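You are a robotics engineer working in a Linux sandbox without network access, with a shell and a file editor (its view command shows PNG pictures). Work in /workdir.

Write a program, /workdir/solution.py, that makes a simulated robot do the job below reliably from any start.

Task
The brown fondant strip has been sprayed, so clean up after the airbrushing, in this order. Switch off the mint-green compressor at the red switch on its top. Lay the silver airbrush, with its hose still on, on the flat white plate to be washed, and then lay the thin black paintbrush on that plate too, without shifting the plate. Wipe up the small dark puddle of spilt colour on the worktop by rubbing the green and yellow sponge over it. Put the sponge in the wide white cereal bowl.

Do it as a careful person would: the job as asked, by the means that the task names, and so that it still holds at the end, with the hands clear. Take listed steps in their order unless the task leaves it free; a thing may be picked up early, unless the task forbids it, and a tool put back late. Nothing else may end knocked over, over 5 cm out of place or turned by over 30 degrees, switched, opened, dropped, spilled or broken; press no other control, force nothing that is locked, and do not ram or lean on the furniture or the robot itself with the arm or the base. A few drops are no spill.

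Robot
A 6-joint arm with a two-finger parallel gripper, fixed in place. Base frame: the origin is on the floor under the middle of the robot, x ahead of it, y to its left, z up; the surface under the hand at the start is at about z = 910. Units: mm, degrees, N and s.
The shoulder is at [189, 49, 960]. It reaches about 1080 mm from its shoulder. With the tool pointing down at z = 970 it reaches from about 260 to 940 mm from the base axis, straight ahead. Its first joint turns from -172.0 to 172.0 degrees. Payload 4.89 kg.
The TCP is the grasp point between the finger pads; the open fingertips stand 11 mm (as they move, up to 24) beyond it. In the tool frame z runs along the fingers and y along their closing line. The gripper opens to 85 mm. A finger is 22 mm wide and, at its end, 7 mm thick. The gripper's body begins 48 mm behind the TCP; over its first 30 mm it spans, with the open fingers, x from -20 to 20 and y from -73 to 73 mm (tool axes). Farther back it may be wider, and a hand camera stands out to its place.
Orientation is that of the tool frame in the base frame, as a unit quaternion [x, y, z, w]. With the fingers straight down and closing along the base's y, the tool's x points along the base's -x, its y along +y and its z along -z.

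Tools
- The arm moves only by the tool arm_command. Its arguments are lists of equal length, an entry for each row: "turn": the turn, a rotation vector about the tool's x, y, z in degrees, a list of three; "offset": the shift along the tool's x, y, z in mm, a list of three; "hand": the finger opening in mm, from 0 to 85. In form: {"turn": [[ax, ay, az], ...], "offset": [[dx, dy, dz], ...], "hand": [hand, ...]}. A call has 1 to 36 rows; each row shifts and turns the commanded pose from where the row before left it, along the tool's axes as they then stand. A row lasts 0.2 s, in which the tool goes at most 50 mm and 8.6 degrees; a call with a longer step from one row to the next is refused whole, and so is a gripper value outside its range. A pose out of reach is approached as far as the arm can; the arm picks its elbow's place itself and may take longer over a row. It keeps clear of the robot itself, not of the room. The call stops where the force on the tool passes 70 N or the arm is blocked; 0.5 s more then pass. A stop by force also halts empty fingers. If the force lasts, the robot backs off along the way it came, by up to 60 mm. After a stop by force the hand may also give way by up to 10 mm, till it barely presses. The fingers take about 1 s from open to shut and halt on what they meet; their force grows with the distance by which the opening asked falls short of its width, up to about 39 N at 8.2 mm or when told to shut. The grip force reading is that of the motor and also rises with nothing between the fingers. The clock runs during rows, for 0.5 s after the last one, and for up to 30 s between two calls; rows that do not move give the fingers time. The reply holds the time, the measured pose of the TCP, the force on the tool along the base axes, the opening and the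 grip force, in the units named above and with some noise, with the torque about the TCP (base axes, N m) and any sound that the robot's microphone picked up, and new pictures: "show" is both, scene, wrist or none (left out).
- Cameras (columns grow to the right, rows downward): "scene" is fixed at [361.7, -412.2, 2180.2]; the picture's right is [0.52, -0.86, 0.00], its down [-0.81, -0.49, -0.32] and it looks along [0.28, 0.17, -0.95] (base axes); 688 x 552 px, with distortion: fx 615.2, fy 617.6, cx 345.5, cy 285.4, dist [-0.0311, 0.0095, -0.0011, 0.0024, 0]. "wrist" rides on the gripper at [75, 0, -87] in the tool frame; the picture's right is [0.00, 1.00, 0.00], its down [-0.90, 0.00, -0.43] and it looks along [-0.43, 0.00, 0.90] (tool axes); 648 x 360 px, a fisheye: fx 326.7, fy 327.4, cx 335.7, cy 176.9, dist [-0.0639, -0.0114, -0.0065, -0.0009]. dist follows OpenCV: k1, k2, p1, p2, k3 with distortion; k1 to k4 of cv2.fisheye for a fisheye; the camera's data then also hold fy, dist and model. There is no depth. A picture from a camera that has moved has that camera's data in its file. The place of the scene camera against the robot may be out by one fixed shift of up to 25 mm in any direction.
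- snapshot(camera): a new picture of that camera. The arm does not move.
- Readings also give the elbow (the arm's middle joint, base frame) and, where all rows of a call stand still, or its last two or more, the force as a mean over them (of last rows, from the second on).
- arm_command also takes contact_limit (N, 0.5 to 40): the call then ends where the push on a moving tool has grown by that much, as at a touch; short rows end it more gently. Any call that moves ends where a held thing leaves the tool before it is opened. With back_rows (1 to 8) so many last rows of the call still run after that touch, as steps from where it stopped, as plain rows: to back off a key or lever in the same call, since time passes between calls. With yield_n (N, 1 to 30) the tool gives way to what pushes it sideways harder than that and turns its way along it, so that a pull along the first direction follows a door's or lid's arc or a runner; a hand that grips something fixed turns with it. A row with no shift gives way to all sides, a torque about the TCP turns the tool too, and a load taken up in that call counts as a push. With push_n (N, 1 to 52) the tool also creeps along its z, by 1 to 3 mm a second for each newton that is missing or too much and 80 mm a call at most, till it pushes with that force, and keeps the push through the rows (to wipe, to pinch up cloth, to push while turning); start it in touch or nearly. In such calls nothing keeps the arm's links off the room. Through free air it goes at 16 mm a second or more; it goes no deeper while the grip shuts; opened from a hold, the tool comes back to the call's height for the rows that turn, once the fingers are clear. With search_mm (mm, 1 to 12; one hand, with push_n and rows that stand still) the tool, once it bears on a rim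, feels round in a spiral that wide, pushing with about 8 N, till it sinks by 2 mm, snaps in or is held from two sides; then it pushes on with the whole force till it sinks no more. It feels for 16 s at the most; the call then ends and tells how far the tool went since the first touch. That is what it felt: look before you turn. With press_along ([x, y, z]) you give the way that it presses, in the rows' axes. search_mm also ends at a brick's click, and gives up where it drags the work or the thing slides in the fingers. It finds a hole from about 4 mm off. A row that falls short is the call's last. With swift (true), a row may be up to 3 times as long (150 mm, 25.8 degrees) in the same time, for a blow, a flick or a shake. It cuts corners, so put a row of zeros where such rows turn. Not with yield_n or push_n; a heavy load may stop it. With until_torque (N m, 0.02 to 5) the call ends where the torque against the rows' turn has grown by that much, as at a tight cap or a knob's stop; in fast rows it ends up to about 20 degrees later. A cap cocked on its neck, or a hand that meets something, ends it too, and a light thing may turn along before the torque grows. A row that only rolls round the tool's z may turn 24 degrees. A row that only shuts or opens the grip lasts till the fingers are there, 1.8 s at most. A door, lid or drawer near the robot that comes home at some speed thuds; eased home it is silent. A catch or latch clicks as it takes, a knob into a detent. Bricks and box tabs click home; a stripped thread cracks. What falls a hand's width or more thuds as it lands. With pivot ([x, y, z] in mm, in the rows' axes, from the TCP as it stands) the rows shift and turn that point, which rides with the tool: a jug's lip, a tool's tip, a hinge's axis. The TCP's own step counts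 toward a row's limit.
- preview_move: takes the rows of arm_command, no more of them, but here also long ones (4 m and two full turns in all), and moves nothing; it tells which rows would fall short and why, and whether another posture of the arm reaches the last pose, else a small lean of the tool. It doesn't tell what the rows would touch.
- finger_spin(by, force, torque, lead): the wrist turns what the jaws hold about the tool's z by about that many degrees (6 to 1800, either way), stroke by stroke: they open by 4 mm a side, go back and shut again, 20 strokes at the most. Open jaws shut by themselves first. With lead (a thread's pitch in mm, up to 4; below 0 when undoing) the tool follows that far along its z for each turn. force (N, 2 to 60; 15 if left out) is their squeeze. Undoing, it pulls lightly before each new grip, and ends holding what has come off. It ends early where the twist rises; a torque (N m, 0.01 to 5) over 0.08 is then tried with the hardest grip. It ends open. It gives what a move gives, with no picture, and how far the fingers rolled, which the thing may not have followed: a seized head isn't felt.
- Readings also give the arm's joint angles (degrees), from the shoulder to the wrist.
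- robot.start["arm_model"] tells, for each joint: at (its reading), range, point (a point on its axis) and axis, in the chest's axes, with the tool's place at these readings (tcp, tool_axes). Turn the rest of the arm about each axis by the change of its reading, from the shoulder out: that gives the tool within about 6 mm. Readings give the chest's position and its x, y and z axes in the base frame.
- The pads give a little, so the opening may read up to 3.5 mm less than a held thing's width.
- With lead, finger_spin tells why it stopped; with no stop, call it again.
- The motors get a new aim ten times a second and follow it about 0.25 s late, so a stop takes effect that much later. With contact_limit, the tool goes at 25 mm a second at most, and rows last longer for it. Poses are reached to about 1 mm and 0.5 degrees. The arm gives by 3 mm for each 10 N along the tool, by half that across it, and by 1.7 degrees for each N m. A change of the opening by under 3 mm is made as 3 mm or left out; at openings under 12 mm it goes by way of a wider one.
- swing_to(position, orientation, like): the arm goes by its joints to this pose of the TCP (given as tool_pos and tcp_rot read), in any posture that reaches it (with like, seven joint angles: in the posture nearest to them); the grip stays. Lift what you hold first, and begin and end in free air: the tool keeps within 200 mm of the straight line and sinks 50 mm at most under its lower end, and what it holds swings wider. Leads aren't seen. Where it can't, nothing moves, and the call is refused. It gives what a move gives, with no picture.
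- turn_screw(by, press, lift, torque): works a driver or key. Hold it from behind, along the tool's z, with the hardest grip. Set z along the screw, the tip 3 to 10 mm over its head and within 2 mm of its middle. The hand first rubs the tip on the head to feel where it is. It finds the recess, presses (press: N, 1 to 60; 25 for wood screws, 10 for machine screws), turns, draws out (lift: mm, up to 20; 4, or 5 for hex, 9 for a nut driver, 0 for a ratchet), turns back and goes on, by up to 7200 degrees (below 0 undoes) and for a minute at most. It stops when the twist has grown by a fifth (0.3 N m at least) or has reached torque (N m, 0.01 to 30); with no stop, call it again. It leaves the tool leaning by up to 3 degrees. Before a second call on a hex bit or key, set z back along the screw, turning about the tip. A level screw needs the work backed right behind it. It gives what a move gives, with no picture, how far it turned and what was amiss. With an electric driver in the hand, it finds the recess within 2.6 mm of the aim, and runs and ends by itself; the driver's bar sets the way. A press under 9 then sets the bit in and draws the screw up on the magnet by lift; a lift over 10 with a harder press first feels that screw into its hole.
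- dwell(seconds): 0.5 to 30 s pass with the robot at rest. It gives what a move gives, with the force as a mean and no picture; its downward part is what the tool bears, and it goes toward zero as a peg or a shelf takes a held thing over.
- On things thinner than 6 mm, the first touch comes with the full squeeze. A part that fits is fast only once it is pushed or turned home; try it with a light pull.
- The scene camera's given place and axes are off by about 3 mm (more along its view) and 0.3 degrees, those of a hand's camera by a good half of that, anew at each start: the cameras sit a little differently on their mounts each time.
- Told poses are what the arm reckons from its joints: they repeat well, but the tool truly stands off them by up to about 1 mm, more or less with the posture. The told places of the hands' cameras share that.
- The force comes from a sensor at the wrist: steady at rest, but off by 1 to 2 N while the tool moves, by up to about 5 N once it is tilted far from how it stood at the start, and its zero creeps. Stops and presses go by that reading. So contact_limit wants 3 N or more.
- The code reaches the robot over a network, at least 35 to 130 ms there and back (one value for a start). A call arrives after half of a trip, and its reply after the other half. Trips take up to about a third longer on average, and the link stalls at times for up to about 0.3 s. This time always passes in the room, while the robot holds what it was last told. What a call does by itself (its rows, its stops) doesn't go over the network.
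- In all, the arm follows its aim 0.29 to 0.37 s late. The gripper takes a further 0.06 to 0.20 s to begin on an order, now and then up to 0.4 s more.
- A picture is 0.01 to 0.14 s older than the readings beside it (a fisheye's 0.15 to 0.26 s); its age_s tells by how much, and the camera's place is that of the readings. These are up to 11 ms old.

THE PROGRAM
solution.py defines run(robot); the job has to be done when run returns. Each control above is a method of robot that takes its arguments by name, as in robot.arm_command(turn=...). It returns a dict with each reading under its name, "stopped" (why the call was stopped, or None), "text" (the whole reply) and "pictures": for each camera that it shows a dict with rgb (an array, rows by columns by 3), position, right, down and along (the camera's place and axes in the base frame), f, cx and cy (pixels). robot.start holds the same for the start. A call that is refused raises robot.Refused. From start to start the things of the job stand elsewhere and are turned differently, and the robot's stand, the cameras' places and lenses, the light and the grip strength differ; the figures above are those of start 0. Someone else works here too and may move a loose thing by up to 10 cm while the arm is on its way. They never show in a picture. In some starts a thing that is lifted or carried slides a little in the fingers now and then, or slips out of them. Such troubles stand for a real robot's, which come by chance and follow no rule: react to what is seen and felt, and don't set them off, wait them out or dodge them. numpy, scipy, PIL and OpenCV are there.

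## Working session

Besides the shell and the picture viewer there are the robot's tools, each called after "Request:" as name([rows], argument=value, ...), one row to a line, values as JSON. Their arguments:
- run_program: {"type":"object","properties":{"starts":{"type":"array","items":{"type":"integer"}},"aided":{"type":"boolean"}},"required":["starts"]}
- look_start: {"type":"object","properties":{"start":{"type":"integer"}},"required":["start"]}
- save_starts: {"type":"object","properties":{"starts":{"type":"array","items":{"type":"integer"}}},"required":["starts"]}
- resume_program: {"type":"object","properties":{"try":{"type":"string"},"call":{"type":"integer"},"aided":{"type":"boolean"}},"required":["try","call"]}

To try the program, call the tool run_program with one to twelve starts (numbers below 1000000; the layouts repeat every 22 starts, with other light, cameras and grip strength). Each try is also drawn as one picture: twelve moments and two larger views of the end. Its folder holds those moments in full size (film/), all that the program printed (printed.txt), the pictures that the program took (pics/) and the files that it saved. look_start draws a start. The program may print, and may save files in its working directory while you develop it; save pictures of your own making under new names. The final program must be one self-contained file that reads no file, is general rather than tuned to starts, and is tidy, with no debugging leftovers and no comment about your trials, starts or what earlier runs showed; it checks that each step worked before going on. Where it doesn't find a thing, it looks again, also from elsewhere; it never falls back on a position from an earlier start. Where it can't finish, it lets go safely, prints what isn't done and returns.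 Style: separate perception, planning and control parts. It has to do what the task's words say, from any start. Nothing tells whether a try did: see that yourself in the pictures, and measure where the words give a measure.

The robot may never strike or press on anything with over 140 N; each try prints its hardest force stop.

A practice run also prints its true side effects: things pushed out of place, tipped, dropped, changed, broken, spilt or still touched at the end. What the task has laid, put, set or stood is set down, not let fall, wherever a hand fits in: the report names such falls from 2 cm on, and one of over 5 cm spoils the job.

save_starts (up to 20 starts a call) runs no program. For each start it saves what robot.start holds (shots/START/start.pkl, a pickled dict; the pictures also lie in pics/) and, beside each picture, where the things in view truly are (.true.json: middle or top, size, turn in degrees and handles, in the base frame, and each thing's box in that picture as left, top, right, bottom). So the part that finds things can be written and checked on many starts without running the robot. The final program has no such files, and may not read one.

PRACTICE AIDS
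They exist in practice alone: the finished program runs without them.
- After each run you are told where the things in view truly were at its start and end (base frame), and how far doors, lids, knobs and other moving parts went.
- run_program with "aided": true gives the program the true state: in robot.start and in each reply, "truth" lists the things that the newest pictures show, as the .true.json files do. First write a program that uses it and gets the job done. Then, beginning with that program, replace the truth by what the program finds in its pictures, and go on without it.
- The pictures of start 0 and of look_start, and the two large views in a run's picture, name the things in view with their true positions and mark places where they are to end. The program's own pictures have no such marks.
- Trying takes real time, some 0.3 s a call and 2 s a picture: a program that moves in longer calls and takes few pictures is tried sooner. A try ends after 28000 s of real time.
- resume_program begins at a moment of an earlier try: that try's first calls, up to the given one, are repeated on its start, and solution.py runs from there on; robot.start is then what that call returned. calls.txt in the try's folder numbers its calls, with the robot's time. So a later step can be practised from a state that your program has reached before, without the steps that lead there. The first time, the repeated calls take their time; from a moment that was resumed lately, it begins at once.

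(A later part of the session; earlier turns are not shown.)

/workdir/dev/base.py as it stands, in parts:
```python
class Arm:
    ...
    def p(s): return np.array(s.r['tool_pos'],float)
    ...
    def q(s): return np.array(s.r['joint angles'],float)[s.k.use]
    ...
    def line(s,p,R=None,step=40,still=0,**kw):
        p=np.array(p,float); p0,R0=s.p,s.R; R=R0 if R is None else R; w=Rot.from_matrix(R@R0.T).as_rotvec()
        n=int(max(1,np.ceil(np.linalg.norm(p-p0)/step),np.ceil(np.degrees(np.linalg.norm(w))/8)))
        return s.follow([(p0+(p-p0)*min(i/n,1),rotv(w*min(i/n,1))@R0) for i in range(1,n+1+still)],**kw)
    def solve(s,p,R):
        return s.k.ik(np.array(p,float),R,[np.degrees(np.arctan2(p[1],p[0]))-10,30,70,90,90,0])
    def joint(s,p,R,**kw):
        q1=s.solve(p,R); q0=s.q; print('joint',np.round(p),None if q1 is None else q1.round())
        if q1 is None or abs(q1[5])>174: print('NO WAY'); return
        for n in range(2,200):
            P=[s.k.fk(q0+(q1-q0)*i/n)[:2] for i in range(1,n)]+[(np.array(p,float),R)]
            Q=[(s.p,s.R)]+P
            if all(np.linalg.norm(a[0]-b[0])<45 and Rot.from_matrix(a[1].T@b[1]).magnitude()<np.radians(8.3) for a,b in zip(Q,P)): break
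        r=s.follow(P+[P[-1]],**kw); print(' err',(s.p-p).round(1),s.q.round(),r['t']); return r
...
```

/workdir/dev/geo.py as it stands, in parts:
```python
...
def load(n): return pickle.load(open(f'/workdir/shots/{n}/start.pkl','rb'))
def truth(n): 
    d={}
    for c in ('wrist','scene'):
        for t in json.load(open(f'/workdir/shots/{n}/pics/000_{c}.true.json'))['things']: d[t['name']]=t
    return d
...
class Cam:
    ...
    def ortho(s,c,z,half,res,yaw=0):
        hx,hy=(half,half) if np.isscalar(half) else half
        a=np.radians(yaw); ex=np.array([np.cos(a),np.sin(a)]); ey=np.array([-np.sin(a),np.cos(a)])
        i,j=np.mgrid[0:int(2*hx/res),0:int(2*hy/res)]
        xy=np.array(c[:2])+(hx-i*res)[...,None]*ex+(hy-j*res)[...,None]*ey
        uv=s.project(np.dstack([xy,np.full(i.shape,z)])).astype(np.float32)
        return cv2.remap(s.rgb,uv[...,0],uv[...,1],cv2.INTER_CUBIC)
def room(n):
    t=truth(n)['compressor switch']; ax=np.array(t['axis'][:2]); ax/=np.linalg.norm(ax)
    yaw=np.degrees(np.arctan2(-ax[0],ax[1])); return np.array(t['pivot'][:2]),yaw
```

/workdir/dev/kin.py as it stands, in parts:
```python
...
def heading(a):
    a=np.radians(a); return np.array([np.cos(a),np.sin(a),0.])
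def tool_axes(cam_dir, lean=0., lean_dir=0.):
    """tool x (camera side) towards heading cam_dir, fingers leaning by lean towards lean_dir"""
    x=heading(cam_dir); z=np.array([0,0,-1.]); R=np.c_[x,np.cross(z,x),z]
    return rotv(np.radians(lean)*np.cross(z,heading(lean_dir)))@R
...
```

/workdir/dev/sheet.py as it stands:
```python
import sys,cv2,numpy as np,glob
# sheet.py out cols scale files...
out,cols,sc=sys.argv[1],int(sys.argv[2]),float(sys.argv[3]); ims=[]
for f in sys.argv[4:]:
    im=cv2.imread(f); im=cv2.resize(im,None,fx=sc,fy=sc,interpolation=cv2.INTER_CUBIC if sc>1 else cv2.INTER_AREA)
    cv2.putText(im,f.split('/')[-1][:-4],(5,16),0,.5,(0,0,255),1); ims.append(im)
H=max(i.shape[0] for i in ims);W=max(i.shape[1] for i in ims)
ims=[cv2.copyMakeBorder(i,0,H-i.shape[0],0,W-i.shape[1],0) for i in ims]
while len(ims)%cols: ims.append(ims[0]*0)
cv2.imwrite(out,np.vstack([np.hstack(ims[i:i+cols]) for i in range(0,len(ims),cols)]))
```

Request:
run_program(starts=[0], aided=true)

```text
start 0: the program ran to its end; ended at 111 s after 47 calls; force stops 0; side effects: none; picture: runs/004_start0/film.png
truly, at the start (base frame, mm): compressor switch middle [1051.0, -56.0, 996.0], turned to 24.0 degrees (shut 0.0, open 24.0); airbrush middle [841.0, -672.0, 916.0], turned -81.0 degrees; side plate middle [719.0, -374.0, 920.0], turned -178.0 degrees; fine paintbrush middle [497.0, -529.0, 914.0], turned 117.0 degrees; sponge middle [482.0, -230.0, 926.0]; small bowl top [435.0, 133.0, 918.0], turned -33.0 degrees
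truly, at the end (base frame, mm): compressor switch middle [1051.0, -56.0, 996.0], turned to -0.0 degrees (shut 0.0, open 24.0); airbrush middle [699.0, -389.0, 925.0], turned -81.0 degrees; side plate middle [719.0, -374.0, 920.0], turned -178.0 degrees; fine paintbrush middle [481.0, -538.0, 914.0], turned 141.0 degrees; sponge middle [435.0, 133.0, 950.0]; cereal bowl middle [435.0, 133.0, 944.0], turned -33.0 degrees; striped cake middle [745.0, 120.0, 991.0], turned -90.0 degrees; top tool unit drawer middle [562.0, -85.0, 780.0], slid to 0.0 (shut 0.0, open 475.0); baseball cake middle [735.0, 415.0, 1028.0], turned -65.0 degrees; turntable plate middle [735.0, 415.0, 977.0], turned to 0.0 degrees (shut 0.0, open 360.0); cake turntable middle [735.0, 415.0, 939.0], turned -90.0 degrees
truly, parts that move: compressor switch turns from 0 (shut) to 24 (open) degrees: 24 at the start, -0 to 24 on the way, -0 at the end; pressure dial turns from 0 (shut) to 180 (open) degrees: 90 at the start, 90 to 90 on the way, 90 at the end; top tool unit drawer slides from 0 (shut) to 475 (open) mm: 0 at the start, 0 to 0 on the way, 0 at the end; red colour flip lid turns from 0 (shut) to 165 (open) degrees: -0 at the start, -0 to -0 on the way, -0 at the end; blue colour flip lid turns from 0 (shut) to 165 (open) degrees: -0 at the start, -0 to -0 on the way, -0 at the end; airbrush trigger slides from 0 (shut) to 4 (open) mm: -0 at the start, -0 to -0 on the way, -0 at the end; brown colour flip lid turns from 0 (shut) to 165 (open) degrees: 104 at the start, 104 to 104 on the way, 104 at the end; case lid turns from 0 (shut) to 115 (open) degrees: -0 at the start, -0 to -0 on the way, -0 at the end
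, 'now': 90.0, 'shut_open': [0.0, 180.0]}, {'name': 'rinse cup', 'centre': [925.0, -15.0, 940.0], 'size': [47.0, 46.0, 60.0], 'yaw': -90.0, 'tilt': 0, 'foot_top_z': [910.0, 970.0]}, {'name': 'brown colour cap', 'centre': [899.0, -715.0, 1019.0], 'size': [27.0, 27.0, 19.0], 'yaw': -131.0, 'tilt': 0, 'foot_top_z': [1010.0, 1028.0]}, {'name': 'brown colour bottle', 'centre': [899.0, -715.0, 967.0], 'size': [42.0, 42.0, 114.0], 'yaw': -131.0, 'tilt': 0, 'foot_top_z': [910.0, 1023.0]}, {'name': 'brown colour flip lid', 'centre': [915.0, -729.0, 1043.0], 'handles': [[919.0, -732.0, 1056.0]], 'moves': 'turns', 'axis': [0.66, 0.75, 0.0], 'pivot': [910.0, -725.0, 1029.0], 'now': 104.0, 'shut_open': [0.0, 165.0]}, {'name': 'airbrush compressor', 'centre': [1059.0, -99.0, 951.0], 'size': [168.0, 122.0, 82.0], 'yaw': -90.0, 'tilt': 0, 'foot_top_z': [910.0, 992.0]}]
joint [ 482. -230. 1059.] [-45.  -3. 105. 102.  90. -16.]
 err [-0.6 -0.2  0.8] [-45.  -3. 105. 102.  90. -16.] 75.5
grip ['t: 79.8', 'tool_pos: [482.3, -230.5, 940.0]', 'ft_force: [-0.5, 0.0, 3.5]', 'mean force: [-0.36, 0.02, 2.95]', 'opening: 51.6', 'gripper_force: 5.5']
lift ['t: 81.6', 'tool_pos: [482.1, -230.2, 978.1]', 'ft_force: [-0.1, -0.3, 0.3]', 'mean force: [-0.22, 0.1, 0.61]', 'opening: 51.1', 'gripper_force: 5.3']
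[ 459.85452367 -345.58436065  939.        ]
STOP stopped in row 6: the force on the tool changed by as much as was asked; the commanded pose now lies on the row's line, as far along as the tool got
touch ['t: 86.5', 'tool_pos: [459.9, -345.4, 941.1]', 'ft_force: [-0.3, -0.5, 2.9]', 'opening: 51.6', 'gripper_force: 5.6', "stopped in row 6: the force on the tool changed by as much as was asked; the commanded pose now lies on the row's line, as far along as the tool got"]
rub ['t: 93.2', 'tool_pos: [477.1, -335.3, 933.2]', 'ft_force: [-1.9, 2.8, 6.8]', 'opening: 51.6', 'gripper_force: 6.5']
lift ['t: 95.4', 'tool_pos: [530.9, -364.8, 1010.9]', 'ft_force: [-0.7, 0.2, -0.3]', 'mean force: [-0.48, 0.14, 0.3]', 'opening: 51.6', 'gripper_force: 4.7']
STOP stopped in row 25: the force on the tool changed by as much as was asked; the commanded pose now lies on the row's line, as far along as the tool got
bowl ['t: 106.9', 'tool_pos: [435.7, 132.7, 951.1]', 'ft_force: [-1.5, -0.5, 2.6]', 'opening: 51.6', 'gripper_force: 5.2', "stopped in row 25: the force on the tool changed by as much as was asked; the commanded pose now lies on the row's line, as far along as the tool got"]
12.100000000000023
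```

```bash
cd /workdir; grep -v "^\[{" runs/004_start0/printed.txt | sed 's/the force on the tool changed by.*got//' | cut -c1-260 | head -50; ls runs/004_start0/pics/*wrist.png | tr '\n' ' ' | sed 's/runs.004_start0.pics.//g'; python3 dev/sheet.py view/a.png 3 .75 $(ls runs/004_start0/pics/*wrist.png | head -22 | tail -21)
```

```text
joint [ 689. -122. 1200.] [ -22.    2.   94.  131.   91. -173.]
 err [ 0.   0.1 -0.3] [ -22.    2.   94.  132.   91. -173.] 4.8
joint [1008.  -53. 1076.] [  -9.   51.   42.  130.  100. -167.]
 err [-0.6  0.4 -0.8] [  -9.   51.   42.  130.  100. -167.] 7.5
sw hover ['t: 7.5', 'tool_pos: [1007.9, -53.0, 1074.9]', 'ft_force: [-0.7, -0.8, -0.6]', 'opening: 85.2', 'gripper_force: 0.1']
STOP stopped in row 9: 
press ['t: 12.3', 'tool_pos: [1038.5, -53.7, 1026.1]', 'ft_force: [-0.3, -1.2, 0.1]', 'opening: 0.0', 'gripper_force: 28.6', 'heard: click', "stopped in row 9: "]
[1044.03550784  -56.2812497  1000.41546568]
press ['t: 13.4', 'tool_pos: [1038.2, -53.4, 1023.7]', 'ft_force: [0.3, -1.0, 1.1]', 'opening: 0.0', 'gripper_force: 28.5']
[1043.73550784  -55.9812497   998.01546568]
STOP stopped in row 2: 
press ['t: 14.9', 'tool_pos: [1038.2, -53.3, 1023.7]', 'ft_force: [0.4, -1.1, 0.9]', 'opening: 0.0', 'gripper_force: 27.9', "stopped in row 2: "]
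[1043.73550784  -55.8812497   998.01546568]
after ['t: 17.3', 'tool_pos: [1008.7, -53.2, 1075.9]', 'ft_force: [-0.7, -1.1, 0.3]', 'mean force: [-0.49, -1.16, 0.34]', 'opening: 85.2', 'gripper_force: 0.1']
joint [ 796. -554. 1085.] [ -41.   47.   47.  130.  106. -159.]
 err [ 0.4 -1.2  1.3] [ -41.   47.   47.  129.  105. -159.] 20.9
joint [ 835. -646.  995.] [ -44.   69.   19.  124.  104. -162.]
 err [-0.2  0.2  0. ] [ -44.   69.   19.  124.  104. -162.] 22.6
touch ['t: 27.5', 'tool_pos: [844.0, -671.6, 934.6]', 'ft_force: [-1.5, -0.5, 4.8]', 'opening: 30.5', 'gripper_force: 0.1', 'out of reach, approached as far as the arm can: row 15 (row 15: joint 3 at its end (1 is at the shoulder); short by 3.0 mm and 0.0 degr
[ 846.14353455 -676.64985093  909.71133231]
grip ['t: 30.6', 'tool_pos: [843.8, -671.1, 935.4]', 'ft_force: [1.1, -0.5, 5.2]', 'mean force: [0.96, -0.3, 5.11]', 'opening: 10.3', 'gripper_force: 38.5']
lift ['t: 34.0', 'tool_pos: [825.3, -641.4, 993.5]', 'ft_force: [-0.1, -1.2, 0.1]', 'mean force: [-0.02, -1.06, 0.08]', 'opening: 10.3', 'gripper_force: 38.5']
over ['t: 38.2', 'tool_pos: [707.4, -382.3, 995.0]', 'ft_force: [-0.1, -1.4, 0.4]', 'mean force: [-0.33, -0.92, 0.06]', 'opening: 10.3', 'gripper_force: 38.5']
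STOP stopped in row 4: 
down ['t: 41.2', 'tool_pos: [706.1, -382.5, 957.3]', 'ft_force: [-0.2, -0.7, -0.1]', 'opening: 10.3', 'gripper_force: 38.4', "stopped in row 4: "]
21.899999999999977
joint [ 498. -531. 1055.] [ -62.   17.   90.  127.   91. -179.]
NO WAY
touch ['t: 51.7', 'tool_pos: [510.6, -519.2, 950.8]', 'ft_force: [-0.2, 0.4, 1.3]', 'opening: 30.5', 'gripper_force: 0.1', 'out of reach, approached as far as the arm can: row 9 (row 9: joint 6 at its end (1 is at the shoulder); short by 4.0 mm and 1.0 degrees
[ 509.47702489 -516.99603726  925.43421617]
grip ['t: 54.8', 'tool_pos: [512.3, -518.4, 951.4]', 'ft_force: [-0.2, -0.5, 0.8]', 'mean force: [-0.12, -0.33, 0.82]', 'opening: 0.0', 'gripper_force: 31.3']
down ['t: 65.5', 'tool_pos: [751.9, -361.9, 949.4]', 'ft_force: [0.3, -0.2, 1.1]', 'opening: 0.0', 'gripper_force: 32.0']
-2.0
joint [ 482. -230. 1059.] [-45.  -3. 105. 102.  90. -16.]
 err [-0.6 -0.2  0.8] [-45.  -3. 105. 102.  90. -16.] 75.5
grip ['t: 79.8', 'tool_pos: [482.3, -230.5, 940.0]', 'ft_force: [-0.5, 0.0, 3.5]', 'mean force: [-0.36, 0.02, 2.95]', 'opening: 51.6', 'gripper_force: 5.5']
lift ['t: 81.6', 'tool_pos: [482.1, -230.2, 978.1]', 'ft_force: [-0.1, -0.3, 0.3]', 'mean force: [-0.22, 0.1, 0.61]', 'opening: 51.1', 'gripper_force: 5.3']
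[ 459.85452367 -345.58436065  939.        ]
STOP stopped in row 6: 
touch ['t: 86.5', 'tool_pos: [459.9, -345.4, 941.1]', 'ft_force: [-0.3, -0.5, 2.9]', 'opening: 51.6', 'gripper_force: 5.6', "stopped in row 6: "]
rub ['t: 93.2', 'tool_pos: [477.1, -335.3, 933.2]', 'ft_force: [-1.9, 2.8, 6.8]', 'opening: 51.6', 'gripper_force: 6.5']
lift ['t: 95.4', 'tool_pos: [530.9, -364.8, 1010.9]', 'ft_force: [-0.7, 0.2, -0.3]', 'mean force: [-0.48, 0.14, 0.3]', 'opening: 51.6', 'gripper_force: 4.7']
STOP stopped in row 25: 
bowl ['t: 106.9', 'tool_pos: [435.7, 132.7, 951.1]', 'ft_force: [-1.5, -0.5, 2.6]', 'opening: 51.6', 'gripper_force: 5.2', "stopped in row 25: "]
12.100000000000023
000_wrist.png 002_wrist.png 004_wrist.png 009_wrist.png 011_wrist.png 013_wrist.png 017_wrist.png 019_wrist.png 020_wrist.png 022_wrist.png 023_wrist.png 025_wrist.png 026_wrist.png 030_wrist.png 031_wrist.png 032_wrist.png 034_wrist.png 035_wrist.png 037_wrist.png 038_wrist.png 041_wrist.png 042_wrist.png 043_wrist.png 046_wrist.png 047_wrist.png 049_wrist.png 051_wrist.png 053_wrist.png 054_wrist.png 
```

View /workdir/view/a.png

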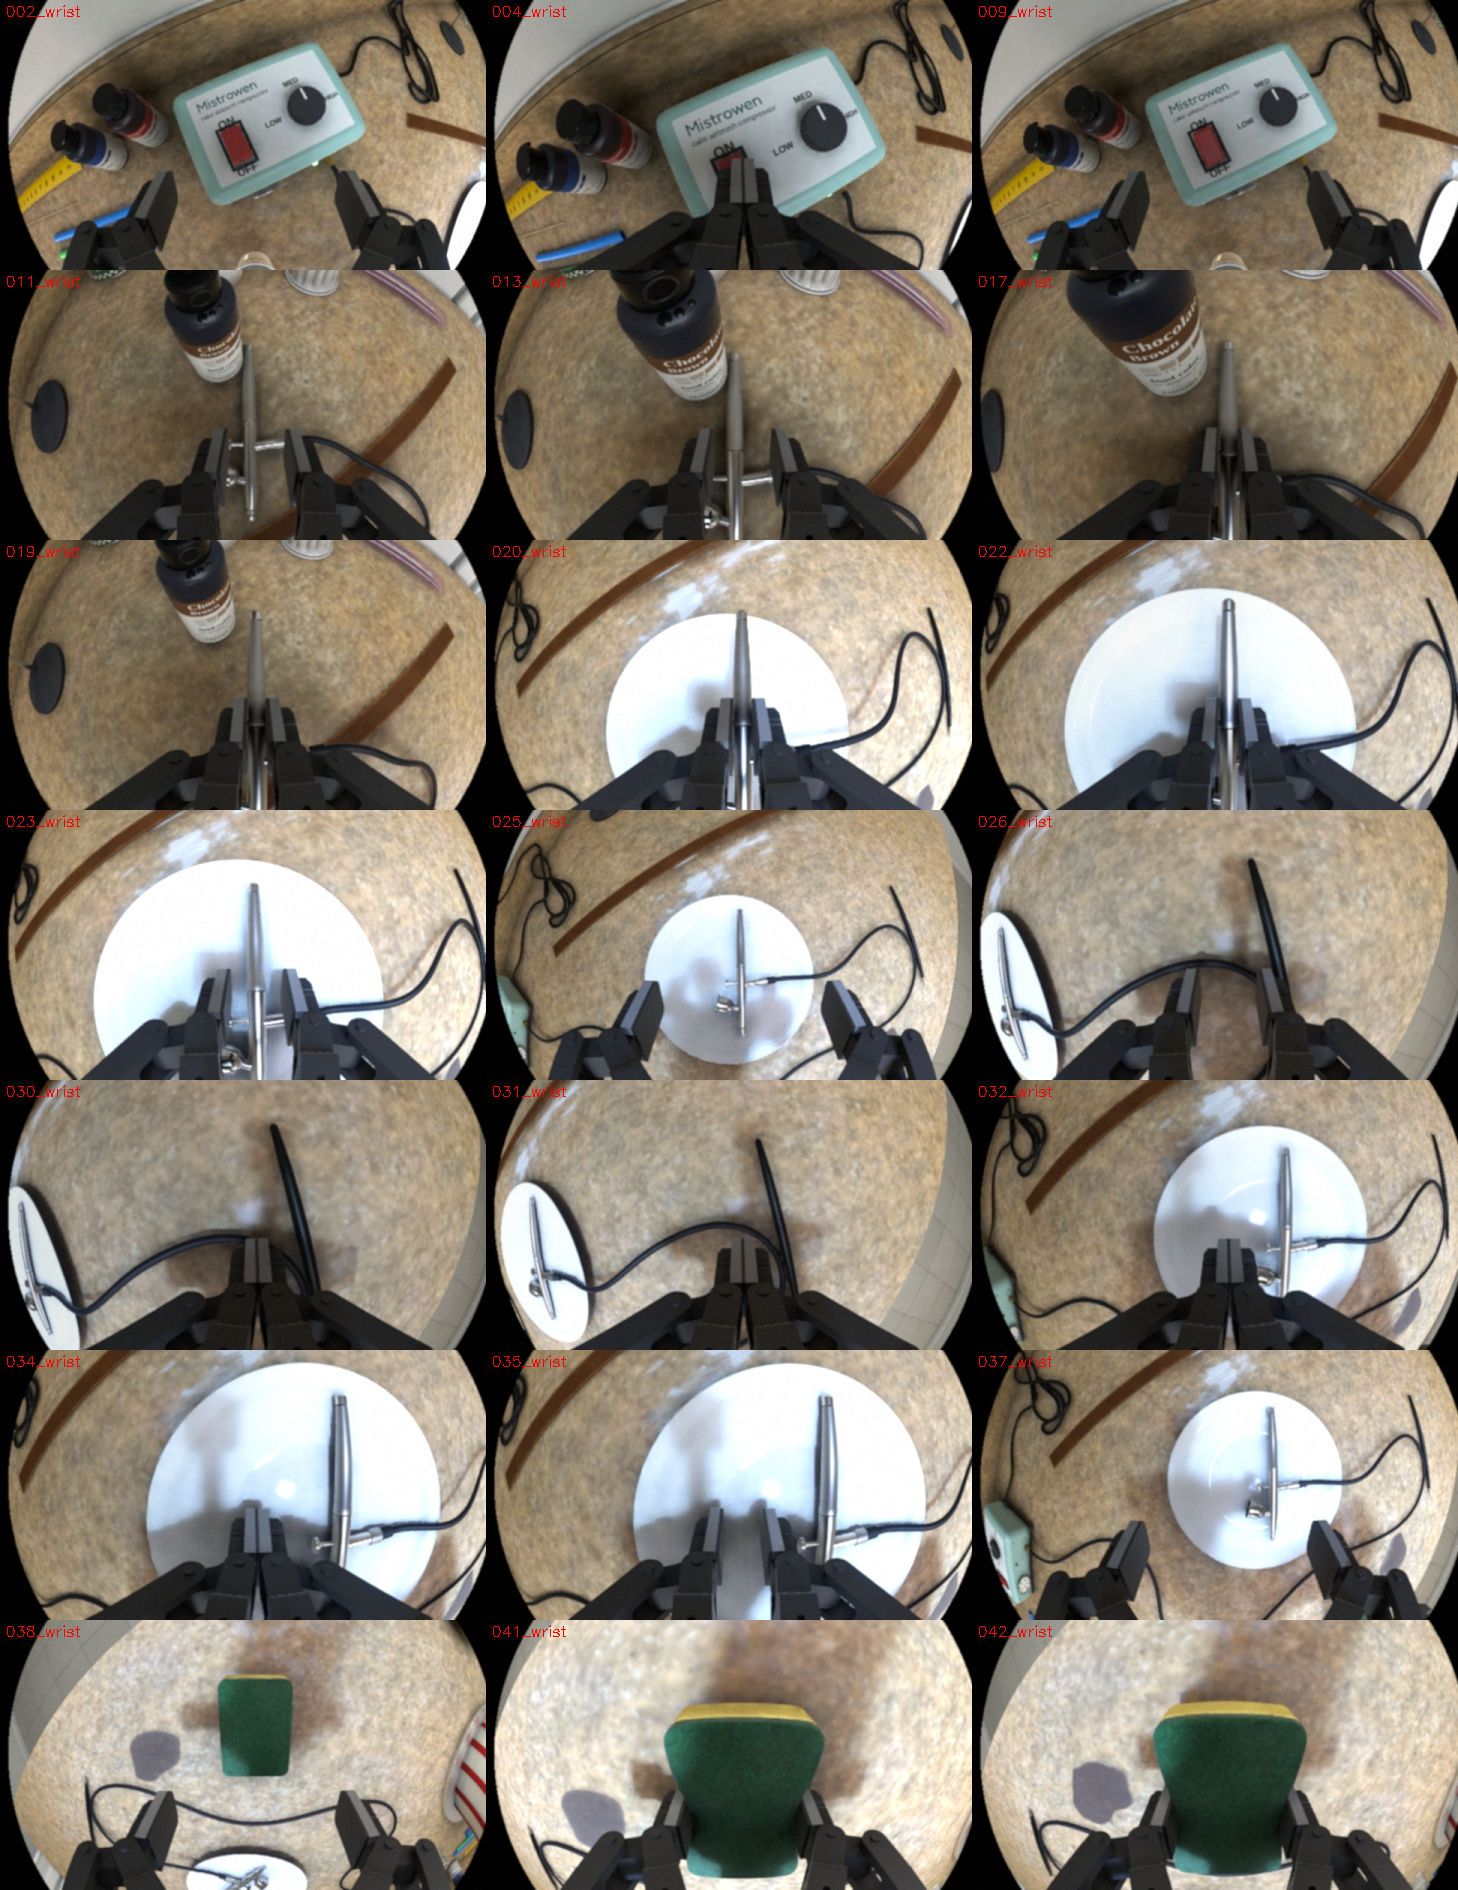

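```bash
cd /workdir; P=runs/004_start0/pics; python3 dev/sheet.py view/a.png 3 .7 $P/019_scene.png $P/025_scene.png $P/054_scene.png $P/047_wrist.png $P/049_wrist.png $P/054_wrist.png; python3 - <<'E'
import re,ast
for l in open('/workdir/runs/004_start0/printed.txt'):
    if l.startswith('[{'):
        for t in ast.literal_eval(l): print(t['name'],t.get('centre'),t.get('size'),t.get('foot_top_z'))
        break
E
grep "out of reach" runs/004_start0/printed.txt | cut -c130-
```

```text
compressor switch [1051.0, -56.0, 996.0] None None
airbrush [699.0, -389.0, 925.0] [147.0, 20.0, 64.0] [912.0, 937.0]
side plate [719.0, -374.0, 920.0] [200.0, 197.0, 20.0] [910.0, 930.0]
fine paintbrush [484.0, -534.0, 914.0] [170.0, 9.0, 9.0] [910.0, 919.0]
sponge [482.0, -230.0, 926.0] None None
small bowl None [54.0, 54.0] None
airbrush trigger [717.0, -369.0, 926.0] None None
air hose [666.0, -299.0, 917.0] None None
fondant strip [816.0, -564.0, 912.0] None None
brown colour cap [899.0, -715.0, 1019.0] [27.0, 27.0, 19.0] [1010.0, 1028.0]
top tool unit drawer [562.0, -85.0, 780.0] None None
compressor cord [1098.0, -361.0, 933.0] None None
brown colour bottle [899.0, -715.0, 967.0] [42.0, 42.0, 114.0] [910.0, 1023.0]
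brown colour flip lid [915.0, -729.0, 1043.0] None None
rinse cup [925.0, -15.0, 940.0] [47.0, 46.0, 60.0] [910.0, 970.0]
pressure dial [1056.0, -123.0, 999.0] None None
of reach, approached as far as the arm can: row 15 (row 15: joint 3 at its end (1 is at the shoulder); short by 3.0 mm and 0.0 degrees)']
f reach, approached as far as the arm can: row 9 (row 9: joint 6 at its end (1 is at the shoulder); short by 4.0 mm and 1.0 degrees)']
```

View /workdir/view/a.png

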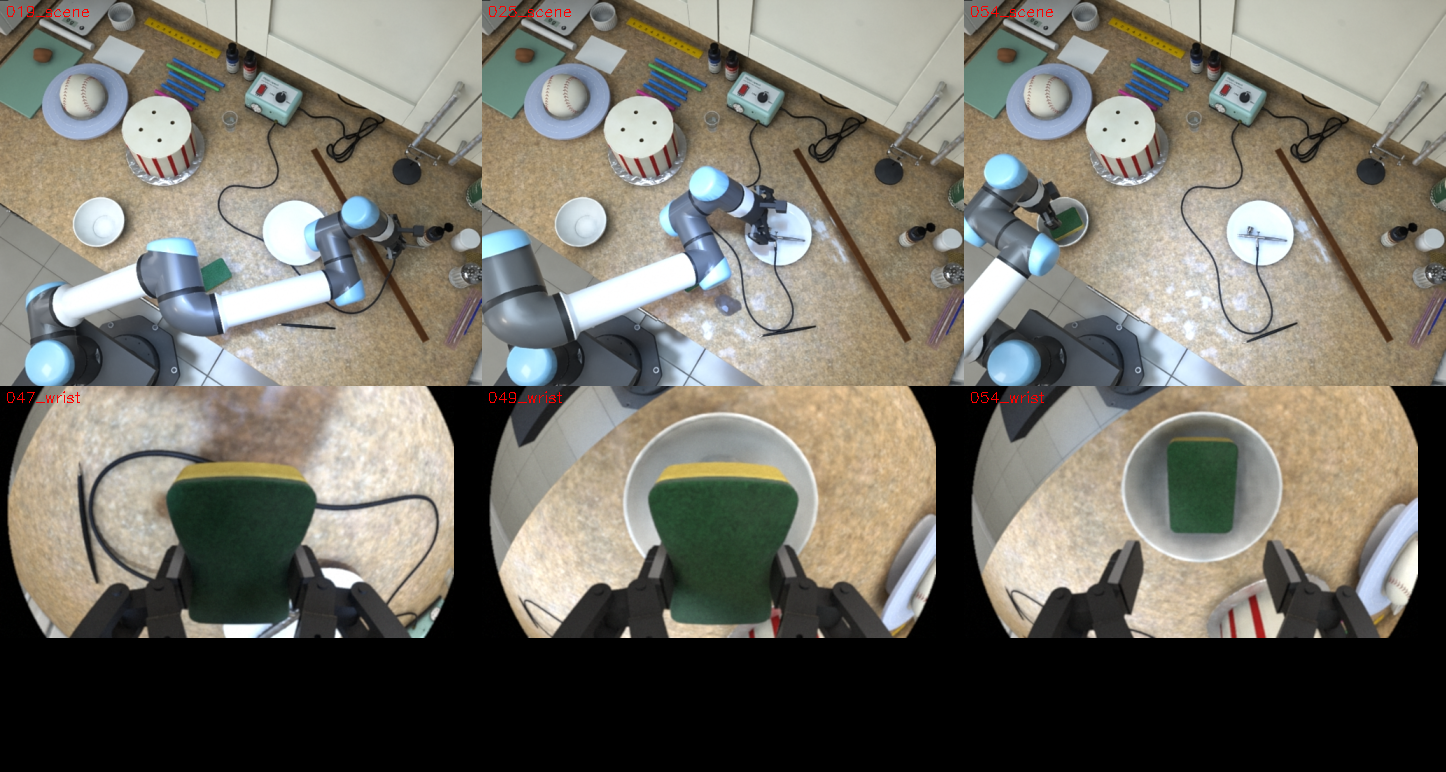

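```bash
cd /workdir; cat > dev/ex3.py <<'E'
UP=np.array([0,0,1.])
def tip(w): return 24-13*(max(w-3,0)/82)**2.3
def low(R,w):
    return R@np.array([-11*np.sign(R[2,0]) if abs(R[2,0])>.02 else 0,0,tip(w)])
def brief(a,tag):
    print(tag,[l[:60] for l in a.r['text'].split('\n') if not l.startswith(('chest','elbow','joint','tcp_rot','ft_tor'))])
END=0
def run(robot):
    a=Arm(robot); T={t['name']:t for t in robot.start['truth']}
    ax=T['compressor switch']['axis']; yaw=np.degrees(np.arctan2(-ax[0],ax[1]))
    air=np.array(T['airbrush']['centre'])
    h=yaw-67; u=heading(h); v=heading(h+90); body=air+5*heading(yaw+21); body[2]=910
    for lean in range(20,50,2):
        R=tool_axes(h+180,lean,h); g=body+9*u-low(R,30); q=a.solve(g+15*UP,R)
        if q is not None and q[2]>18: break
    print('lean',lean)
    R2=tool_axes(h+180,15,h+20); a.joint(g+170*UP-130*heading(h+20),R2,show='wrist')
    a.joint(g+70*UP-60*u,R,show='wrist')
    a.line(g+15*UP,R,still=3,hand=30,show='wrist')
    a.line(g-3*UP,R,step=2,contact_limit=5); brief(a,'touch'); print(a.p+low(R,30))
    a.line(a.p+2.5*UP,R,still=1); a.line(a.p,R,hand=0,still=5,show='wrist'); brief(a,'grip')
    z0=a.p[2]
    a.line(a.p+10*UP-15*u-5*v,R,step=5); a.line(a.p+30*UP-20*u,R,step=15,still=2,show='wrist'); brief(a,'lift')
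    h=yaw+END; u=heading(h); v=heading(h+90); R=tool_axes(h+180,lean,h)
    pl=np.array(T['side plate']['centre']); d=pl-15*v+9*u-low(R,10); d[2]=z0+9
    a.line(d+35*UP,R,step=20,still=2,show='both'); brief(a,'over')
    a.line(d+12*UP,R,step=15,still=2); a.line(d-10*UP,R,step=2,contact_limit=5,show='wrist'); brief(a,'down'); print(a.p[2]-z0)
    a.line(a.p+1*UP,R,hand=28,still=5); a.line(a.p+70*UP-30*u,R,step=15); 
    a.joint(np.r_[heading(yaw+15)[:2]*450,1250],tool_axes(yaw+195),show='scene',hand=85)
E
cat dev/kin.py dev/base.py dev/ex3.py > solution.py
```

```text
(no output)
```

Request:
run_program(starts=[0,4,13,21], aided=true)

```text
start 0: the program ran to its end; ended at 32 s after 14 calls; force stops 0; side effects: sponge was laid on the spill, not wiped over it; picture: runs/005_start0/film.png
truly, at the start (base frame, mm): compressor switch middle [1051.0, -56.0, 996.0], turned to 24.0 degrees (shut 0.0, open 24.0); airbrush middle [841.0, -672.0, 916.0], turned -81.0 degrees; side plate middle [719.0, -374.0, 920.0], turned -178.0 degrees; fine paintbrush middle [497.0, -529.0, 914.0], turned 117.0 degrees; sponge middle [482.0, -230.0, 926.0]; small bowl top [435.0, 133.0, 918.0], turned -33.0 degrees
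truly, at the end (base frame, mm): compressor switch middle [1051.0, -56.0, 996.0], turned to 24.0 degrees (shut 0.0, open 24.0); airbrush middle [719.0, -399.0, 925.0], turned -15.0 degrees; side plate middle [719.0, -374.0, 920.0], turned -178.0 degrees; fine paintbrush middle [497.0, -529.0, 914.0], turned 117.0 degrees; sponge middle [482.0, -230.0, 926.0]; small bowl top [435.0, 133.0, 918.0], turned -33.0 degrees; cereal bowl middle [435.0, 133.0, 944.0], turned -33.0 degrees; striped cake middle [745.0, 120.0, 991.0], turned -90.0 degrees
truly, parts that move: compressor switch turns from 0 (shut) to 24 (open) degrees: 24 at the start, 24 to 24 on the way, 24 at the end; airbrush trigger slides from 0 (shut) to 4 (open) mm: -0 at the start, -0 to -0 on the way, -0 at the end; brown colour flip lid turns from 0 (shut) to 165 (open) degrees: 104 at the start, 104 to 104 on the way, 104 at the end; stock cupboard drawer slides from 0 (shut) to 475 (open) mm: 0 at the start, 0 to 0 on the way, 0 at the end; top tool unit drawer slides from 0 (shut) to 475 (open) mm: 0 at the start, 0 to 0 on the way, 0 at the end
lean 46
joint [ 757. -575. 1104.] [-48.  60.   9.  84.  90.  19.]
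 err [ 0.1  0.3 -0.6] [-48.  60.   8.  83.  90.  19.] 3.6
joint [ 822. -615. 1004.] [-43.  58.  43. 145. 107.  18.]
 err [-0.3 -0.3  0.6] [-43.  58.  43. 145. 107.  18.] 5.6
touch ['t: 10.1', 'tool_pos: [846.1, -670.2, 933.7]', 'ft_force: [0.3, -0.9, 5.8]', 'opening: 29.5', 'gripper_force: 0.1']
[ 849.57610122 -678.38918127  909.8170449 ]
grip ['t: 13.1', 'tool_pos: [846.1, -670.2, 934.3]', 'ft_force: [-0.2, -1.2, 2.8]', 'mean force: [0.12, -0.95, 2.58]', 'opening: 10.3', 'gripper_force: 38.9']
lift ['t: 16.4', 'tool_pos: [828.3, -640.4, 973.0]', 'ft_force: [0.2, -0.6, -1.1]', 'mean force: [-0.19, -0.51, -0.65]', 'opening: 10.3', 'gripper_force: 38.9']
over ['t: 20.3', 'tool_pos: [719.0, -388.9, 978.5]', 'ft_force: [-0.2, -2.4, -1.5]', 'mean force: [-0.53, -1.77, -1.87]', 'opening: 10.3', 'gripper_force: 38.8']
STOP stopped in row 10: the force on the tool changed by as much as was asked; the commanded pose now lies on the row's line, as far along as the tool got
down ['t: 24.4', 'tool_pos: [718.8, -389.4, 942.8]', 'ft_force: [-1.2, -2.3, -0.2]', 'opening: 10.3', 'gripper_force: 39.0', 'stopped in row 10: the force on the tool changed by as much ']
8.5
joint [ 435.  116. 1250.] [ -3. -14.  86.  72.  90. -18.]
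 err [-0.7 -0.1 -1.3] [ -3. -14.  87.  72.  90. -18.] 32.5

start 4: the program ran to its end; ended at 33 s after 14 calls; force stops 0; side effects: sponge was laid on the spill, not wiped over it; picture: runs/005_start4/film.png
truly, at the start (base frame, mm): compressor switch middle [1051.0, 44.0, 996.0], turned to 24.0 degrees (shut 0.0, open 24.0); airbrush middle [841.0, -573.0, 916.0], turned -81.0 degrees; side plate middle [830.0, -251.0, 920.0], turned -132.0 degrees; fine paintbrush middle [521.0, -409.0, 914.0], turned -36.0 degrees; sponge middle [370.0, -87.0, 926.0]; small bowl top [501.0, 76.0, 918.0], turned 80.0 degrees; cereal bowl middle [501.0, 76.0, 944.0], turned 80.0 degrees
truly, at the end (base frame, mm): compressor switch middle [1051.0, 44.0, 996.0], turned to 24.0 degrees (shut 0.0, open 24.0); airbrush middle [827.0, -276.0, 925.0], turned -15.0 degrees; side plate middle [830.0, -251.0, 920.0], turned -132.0 degrees; fine paintbrush middle [517.0, -407.0, 914.0], turned -39.0 degrees; sponge middle [370.0, -87.0, 926.0]; small bowl top [501.0, 76.0, 918.0], turned 80.0 degrees; cereal bowl middle [501.0, 76.0, 944.0], turned 80.0 degrees; striped cake middle [745.0, 220.0, 991.0], turned -90.0 degrees
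truly, parts that move: compressor switch turns from 0 (shut) to 24 (open) degrees: 24 at the start, 24 to 24 on the way, 24 at the end; brown colour flip lid turns from 0 (shut) to 165 (open) degrees: 104 at the start, 104 to 104 on the way, 104 at the end; airbrush trigger slides from 0 (shut) to 4 (open) mm: -0 at the start, -0 to -0 on the way, -0 at the end; pressure dial turns from 0 (shut) to 180 (open) degrees: 90 at the start, 90 to 90 on the way, 90 at the end
lean 26
joint [ 760. -484. 1105.] [-43.  44.  40.  98.  91.  23.]
 err [-0.  -0.4  0. ] [-44.  44.  39.  98.  91.  24.] 4.5
joint [ 826. -524. 1005.] [-40.  55.  39. 117. 102.  25.]
 err [-0.1  0.6  0.4] [-40.  55.  39. 117. 102.  25.] 6.0
touch ['t: 10.5', 'tool_pos: [849.7, -579.4, 934.5]', 'ft_force: [0.8, -0.4, 4.0]', 'opening: 30.0', 'gripper_force: 0.0']
[ 849.7747983  -579.57621375  909.01461462]
grip ['t: 13.5', 'tool_pos: [849.5, -579.4, 935.2]', 'ft_force: [0.2, -0.8, 2.4]', 'mean force: [0.14, -0.58, 2.01]', 'opening: 10.4', 'gripper_force: 25.0']
lift ['t: 16.8', 'tool_pos: [831.0, -549.4, 974.8]', 'ft_force: [0.3, -0.5, -0.4]', 'mean force: [0.25, -0.44, -0.43]', 'opening: 10.4', 'gripper_force: 24.7']
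over ['t: 21.0', 'tool_pos: [837.8, -266.0, 979.4]', 'ft_force: [0.2, 0.4, -0.3]', 'mean force: [0.34, 0.74, -0.25]', 'opening: 10.4', 'gripper_force: 24.6']
STOP stopped in row 10: the force on the tool changed by as much as was asked; the commanded pose now lies on the row's line, as far along as the tool got
down ['t: 25.0', 'tool_pos: [838.4, -265.8, 943.4]', 'ft_force: [-0.3, 0.6, 1.5]', 'opening: 10.4', 'gripper_force: 25.2', 'stopped in row 10: the force on the tool changed by as much ']
8.199999999999932
joint [ 435.  116. 1250.] [ -3. -14.  86.  72.  90. -18.]
 err [ 0.4  1.3 -0.4] [ -2. -14.  86.  72.  90. -17.] 32.6

start 13: the program ran to its end; ended at 32 s after 14 calls; force stops 0; side effects: sponge was laid on the spill, not wiped over it; picture: runs/005_start13/film.png
truly, at the start (base frame, mm): compressor switch middle [783.0, 704.0, 996.0], turned to 24.0 degrees (shut 0.0, open 24.0); airbrush middle [1070.0, 119.0, 916.0], turned -36.0 degrees; side plate middle [889.0, 272.0, 921.0], turned 22.0 degrees; fine paintbrush middle [868.0, -290.0, 914.0], turned -157.0 degrees; sponge middle [549.0, 206.0, 926.0]; small bowl top [234.0, 371.0, 918.0], turned 64.0 degrees
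truly, at the end (base frame, mm): compressor switch middle [783.0, 704.0, 996.0], turned to 24.0 degrees (shut 0.0, open 24.0); airbrush middle [905.0, 254.0, 925.0], turned 30.0 degrees; side plate middle [889.0, 272.0, 921.0], turned 23.0 degrees; fine paintbrush middle [868.0, -290.0, 914.0], turned -157.0 degrees; sponge middle [549.0, 206.0, 926.0]; small bowl top [234.0, 371.0, 918.0], turned 64.0 degrees; cereal bowl middle [234.0, 371.0, 944.0], turned 64.0 degrees; striped cake middle [442.0, 612.0, 991.0], turned -45.0 degrees
truly, parts that move: compressor switch turns from 0 (shut) to 24 (open) degrees: 24 at the start, 24 to 24 on the way, 24 at the end; brown colour flip lid turns from 0 (shut) to 165 (open) degrees: 104 at the start, 104 to 104 on the way, 104 at the end; airbrush trigger slides from 0 (shut) to 4 (open) mm: -0 at the start, -0 to -0 on the way, -0 at the end
lean 42
joint [ 944.  127. 1104.] [-0. 55. 20. 89. 90. 22.]
 err [ 0.3  0.2 -0. ] [-0. 55. 19. 89. 91. 21.] 4.0
joint [1018.  145. 1004.] [  5.  58.  42. 138. 108.  21.]
 err [-0.6  0.   0.6] [  5.  57.  42. 138. 108.  21.] 5.7
touch ['t: 10.2', 'tool_pos: [1074.1, 122.9, 935.0]', 'ft_force: [2.3, 0.4, 2.6]', 'opening: 30.4', 'gripper_force: 0.0']
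[1080.78382747  120.19955841  910.55464094]
grip ['t: 13.3', 'tool_pos: [1074.0, 122.7, 935.6]', 'ft_force: [3.6, 0.6, 1.6]', 'mean force: [2.99, 0.49, 1.47]', 'opening: 10.3', 'gripper_force: 34.6']
lift ['t: 16.6', 'tool_pos: [1040.0, 131.8, 974.0]', 'ft_force: [3.0, 0.7, -3.2]', 'mean force: [2.79, 0.67, -3.04]', 'opening: 10.3', 'gripper_force: 34.7']
over ['t: 19.8', 'tool_pos: [900.9, 262.6, 980.3]', 'ft_force: [1.1, 2.7, -1.3]', 'mean force: [0.79, 2.82, -1.37]', 'opening: 10.3', 'gripper_force: 35.0']
STOP stopped in row 9: the force on the tool changed by as much as was asked; the commanded pose now lies on the row's line, as far along as the tool got
down ['t: 23.8', 'tool_pos: [900.3, 262.1, 945.2]', 'ft_force: [0.9, 2.0, 0.9]', 'opening: 10.3', 'gripper_force: 35.1', 'stopped in row 9: the force on the tool changed by as much a']
9.600000000000023
joint [ 225.  390. 1250.] [ 49. -10.  83.  73.  90. -11.]
 err [-1.5  1.8 -2.3] [ 49. -10.  84.  74.  90. -11.] 32.3

start 21: the program ran to its end; ended at 32 s after 14 calls; force stops 0; side effects: sponge was laid on the spill, not wiped over it; picture: runs/005_start21/film.png
truly, at the start (base frame, mm): compressor switch middle [1051.0, 44.0, 996.0], turned to 24.0 degrees (shut 0.0, open 24.0); airbrush middle [841.0, -573.0, 916.0], turned -81.0 degrees; side plate middle [697.0, -294.0, 921.0], turned 149.0 degrees; fine paintbrush middle [390.0, -393.0, 914.0], turned 89.0 degrees; sponge middle [483.0, 39.0, 926.0]; small bowl top [491.0, 236.0, 918.0], turned 0.0 degrees; cereal bowl middle [491.0, 236.0, 944.0], turned 0.0 degrees
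truly, at the end (base frame, mm): compressor switch middle [1051.0, 44.0, 996.0], turned to 24.0 degrees (shut 0.0, open 24.0); airbrush middle [825.0, -557.0, 916.0], turned -80.0 degrees; side plate middle [698.0, -294.0, 921.0], turned 149.0 degrees; fine paintbrush middle [390.0, -393.0, 914.0], turned 89.0 degrees; sponge middle [483.0, 39.0, 926.0]; small bowl top [491.0, 236.0, 918.0], turned 0.0 degrees; cereal bowl middle [491.0, 236.0, 944.0], turned 0.0 degrees; striped cake middle [745.0, 220.0, 991.0], turned -90.0 degrees
truly, parts that move: compressor switch turns from 0 (shut) to 24 (open) degrees: 24 at the start, 24 to 24 on the way, 24 at the end; brown colour flip lid turns from 0 (shut) to 165 (open) degrees: 104 at the start, 104 to 104 on the way, 104 at the end; airbrush trigger slides from 0 (shut) to 4 (open) mm: -0 at the start, -0 to -0 on the way, -0 at the end; stock cupboard drawer slides from 0 (shut) to 475 (open) mm: 0 at the start, 0 to 0 on the way, 0 at the end; top tool unit drawer slides from 0 (shut) to 475 (open) mm: 0 at the start, 0 to 0 on the way, 0 at the end
lean 26
joint [ 760. -484. 1105.] [-43.  44.  40.  98.  91.  23.]
 err [-0.6 -0.6  0.6] [-44.  44.  40.  98.  91.  24.] 5.3
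joint [ 826. -524. 1005.] [-40.  55.  39. 117. 102.  25.]
 err [0.3 0.6 0.4] [-40.  55.  38. 116. 102.  25.] 6.8
STOP stopped in row 9: the force on the tool changed by as much as was asked; the commanded pose now lies on the row's line, as far along as the tool got
touch ['t: 11.3', 'tool_pos: [849.0, -579.6, 935.8]', 'ft_force: [-0.1, -0.1, -1.1]', 'opening: 30.0', 'gripper_force: 0.1', 'stopped in row 9: the force on the tool changed by as much a']
[ 849.0747983  -579.77621375  910.31461462]
grip ['t: 14.2', 'tool_pos: [848.9, -579.7, 938.1]', 'ft_force: [-0.2, -0.2, -1.8]', 'mean force: [-0.04, -0.05, -1.64]', 'opening: 10.3', 'gripper_force: 28.1']
STOP stopped in row 4: the held thing left the tool; the commanded pose is now the measured one
lift ['t: 16.9', 'tool_pos: [830.6, -549.1, 977.4]', 'ft_force: [-0.1, 0.1, -2.5]', 'opening: 0.0', 'gripper_force: 22.4', 'stopped in row 4: the held thing left the tool; the commande']
over ['t: 20.8', 'tool_pos: [705.9, -309.0, 982.3]', 'ft_force: [-1.5, 0.2, -2.9]', 'mean force: [-1.53, 0.77, -2.68]', 'opening: 0.0', 'gripper_force: 22.6']
STOP stopped in row 12: the force on the tool changed by as much as was asked; the commanded pose now lies on the row's line, as far along as the tool got
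down ['t: 25.1', 'tool_pos: [704.9, -309.4, 943.3]', 'ft_force: [-1.3, 0.4, -2.3]', 'opening: 0.0', 'gripper_force: 22.0', 'stopped in row 12: the force on the tool changed by as much ']
5.199999999999932
joint [ 435.  116. 1250.] [ -3. -14.  86.  72.  90. -18.]
 err [1.2 0.7 0.5] [ -3. -14.  86.  72.  90. -18.] 32.3
```

```bash
cd /workdir; python3 dev/sheet.py view/b.png 4 .55 $(for s in 0 4 13 21; do ls runs/005_start$s/pics/*scene.png | tail -1; done);  python3 dev/sheet.py view/c.png 4 .584 $(ls runs/005_start0/pics/*wrist.png | tail -7) $(ls runs/005_start21/pics/*wrist.png | tail -3|head -1); python3 -c "
import cv2,numpy as np
a=cv2.imread('view/b.png');b=cv2.imread('view/c.png');w=min(a.shape[1],b.shape[1]);cv2.imwrite('view/a.png',np.vstack([a[:,:w],b[:,:w]]))"
```

```text
(no output)
```

View /workdir/view/a.png

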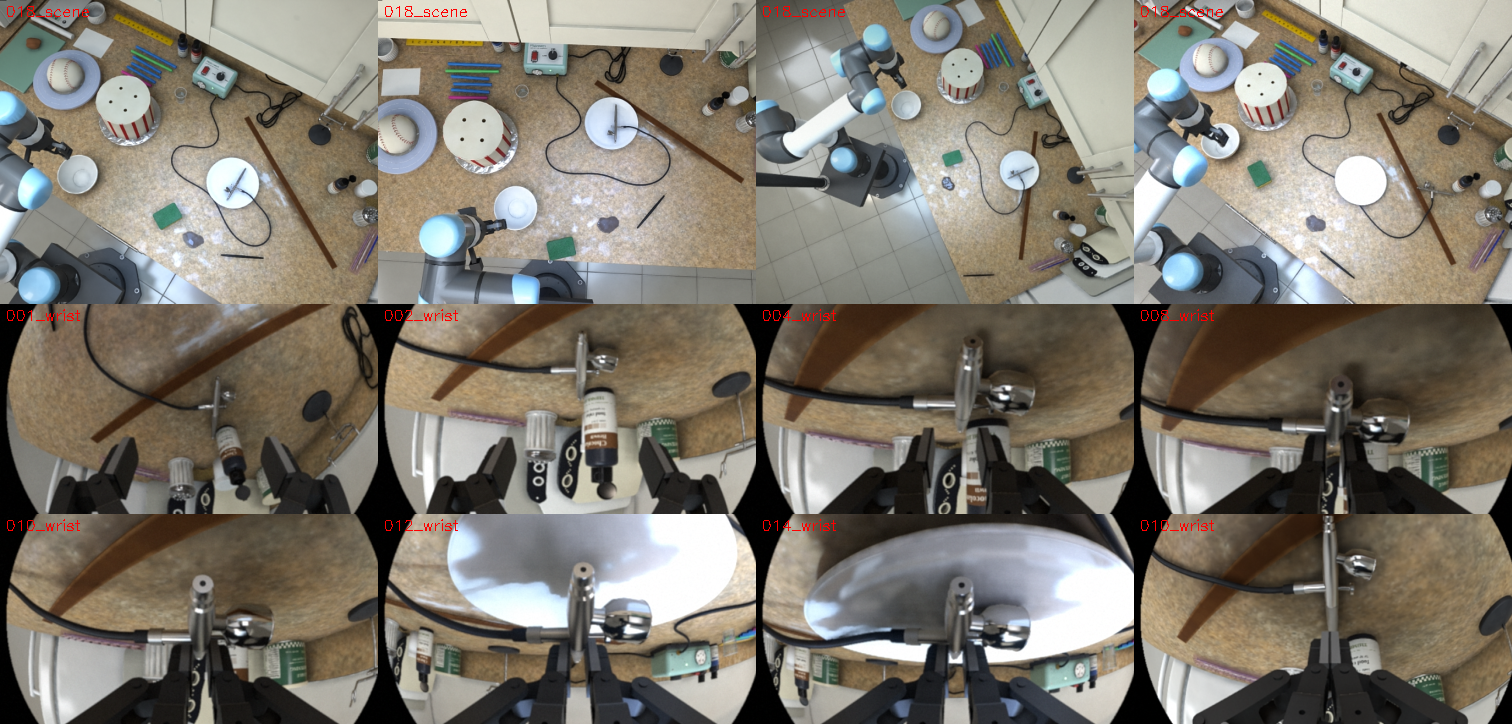

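```bash
cd /workdir/dev; cat > c1.py <<'E'
from geo import *
np.set_printoptions(suppress=True,linewidth=250)
tiles=[];T2=[]
for n in range(40):
    if n==18: continue
    c=Cam(load(n)['pictures']['scene']); p,yaw=room(n); a=np.radians(yaw);R=np.array([[np.cos(a),-np.sin(a)],[np.sin(a),np.cos(a)]]); t=truth(n)
    def col(xy,z,h): return np.median(c.ortho(xy,z,h,2).reshape(-1,3),0).astype(int)
    if n%3==0: print(n,'top',col(p+R@[-350,-300],910,300),'plate',col(t['side plate']['centre'],930,50),'bowl',col(t['small bowl']['top'],978,40),'cake',col(p+R@[-306,176],1072,40),'sponge',col(t['sponge']['centre'],942,20))
    tiles.append(c.ortho(p+R@[0,-40],996,(70,90),1.2,yaw))
    im=c.ortho(t['airbrush']['centre'],916,(70,90),1.2,yaw); T2.append(im)
    f=np.log(im.astype(np.float32)+8); g=f[...,2]-f[...,0]; g-=np.median(g); T2.append(np.repeat(np.clip(80+g*400,0,255).astype(np.uint8)[...,None],3,2))
tiles=tiles[:30];T2=T2[:60]
im=np.vstack([np.hstack(tiles[i:i+10]) for i in range(0,30,10)]+[np.hstack(T2[i:i+10]) for i in range(0,60,10)])
cv2.imwrite('/workdir/view/a.png',im[:,:,::-1])
E
python3 c1.py
```

```text
0 top [169 161 148] plate [238 255 255] bowl [204 221 231] cake [210 219 210] sponge [ 60 126 106]
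3 top [158 150 139] plate [217 235 250] bowl [153 173 218] cake [200 206 199] sponge [ 53 114  95]
6 top [161 149 135] plate [222 235 246] bowl [223 238 248] cake [209 212 202] sponge [ 59 118  96]
9 top [192 180 159] plate [241 252 250] bowl [245 254 253] cake [238 241 225] sponge [ 74 145 118]
12 top [166 154 138] plate [216 229 242] bowl [218 227 232] cake [203 207 196] sponge [ 57 116  92]
15 top [168 154 138] plate [227 236 246] bowl [215 224 231] cake [212 211 196] sponge [ 60 122  99]
21 top [191 180 164] plate [255 255 255] bowl [231 242 250] cake [230 238 231] sponge [ 65 129 103]
24 top [154 138 121] plate [210 219 229] bowl [190 199 208] cake [204 198 177] sponge [ 50 100  78]
27 top [171 160 147] plate [213 227 243] bowl [225 234 242] cake [209 211 200] sponge [ 62 123 102]
30 top [157 148 134] plate [200 216 230] bowl [211 227 236] cake [200 204 193] sponge [ 56 119  99]
33 top [219 206 184] plate [255 255 255] bowl [255 255 255] cake [255 255 255] sponge [ 75 149 116]
36 top [182 169 154] plate [211 216 225] bowl [225 229 235] cake [218 216 205] sponge [ 64 126 102]
39 top [169 151 136] plate [209 217 231] bowl [214 222 235] cake [221 213 198] sponge [ 59 114  93]
```

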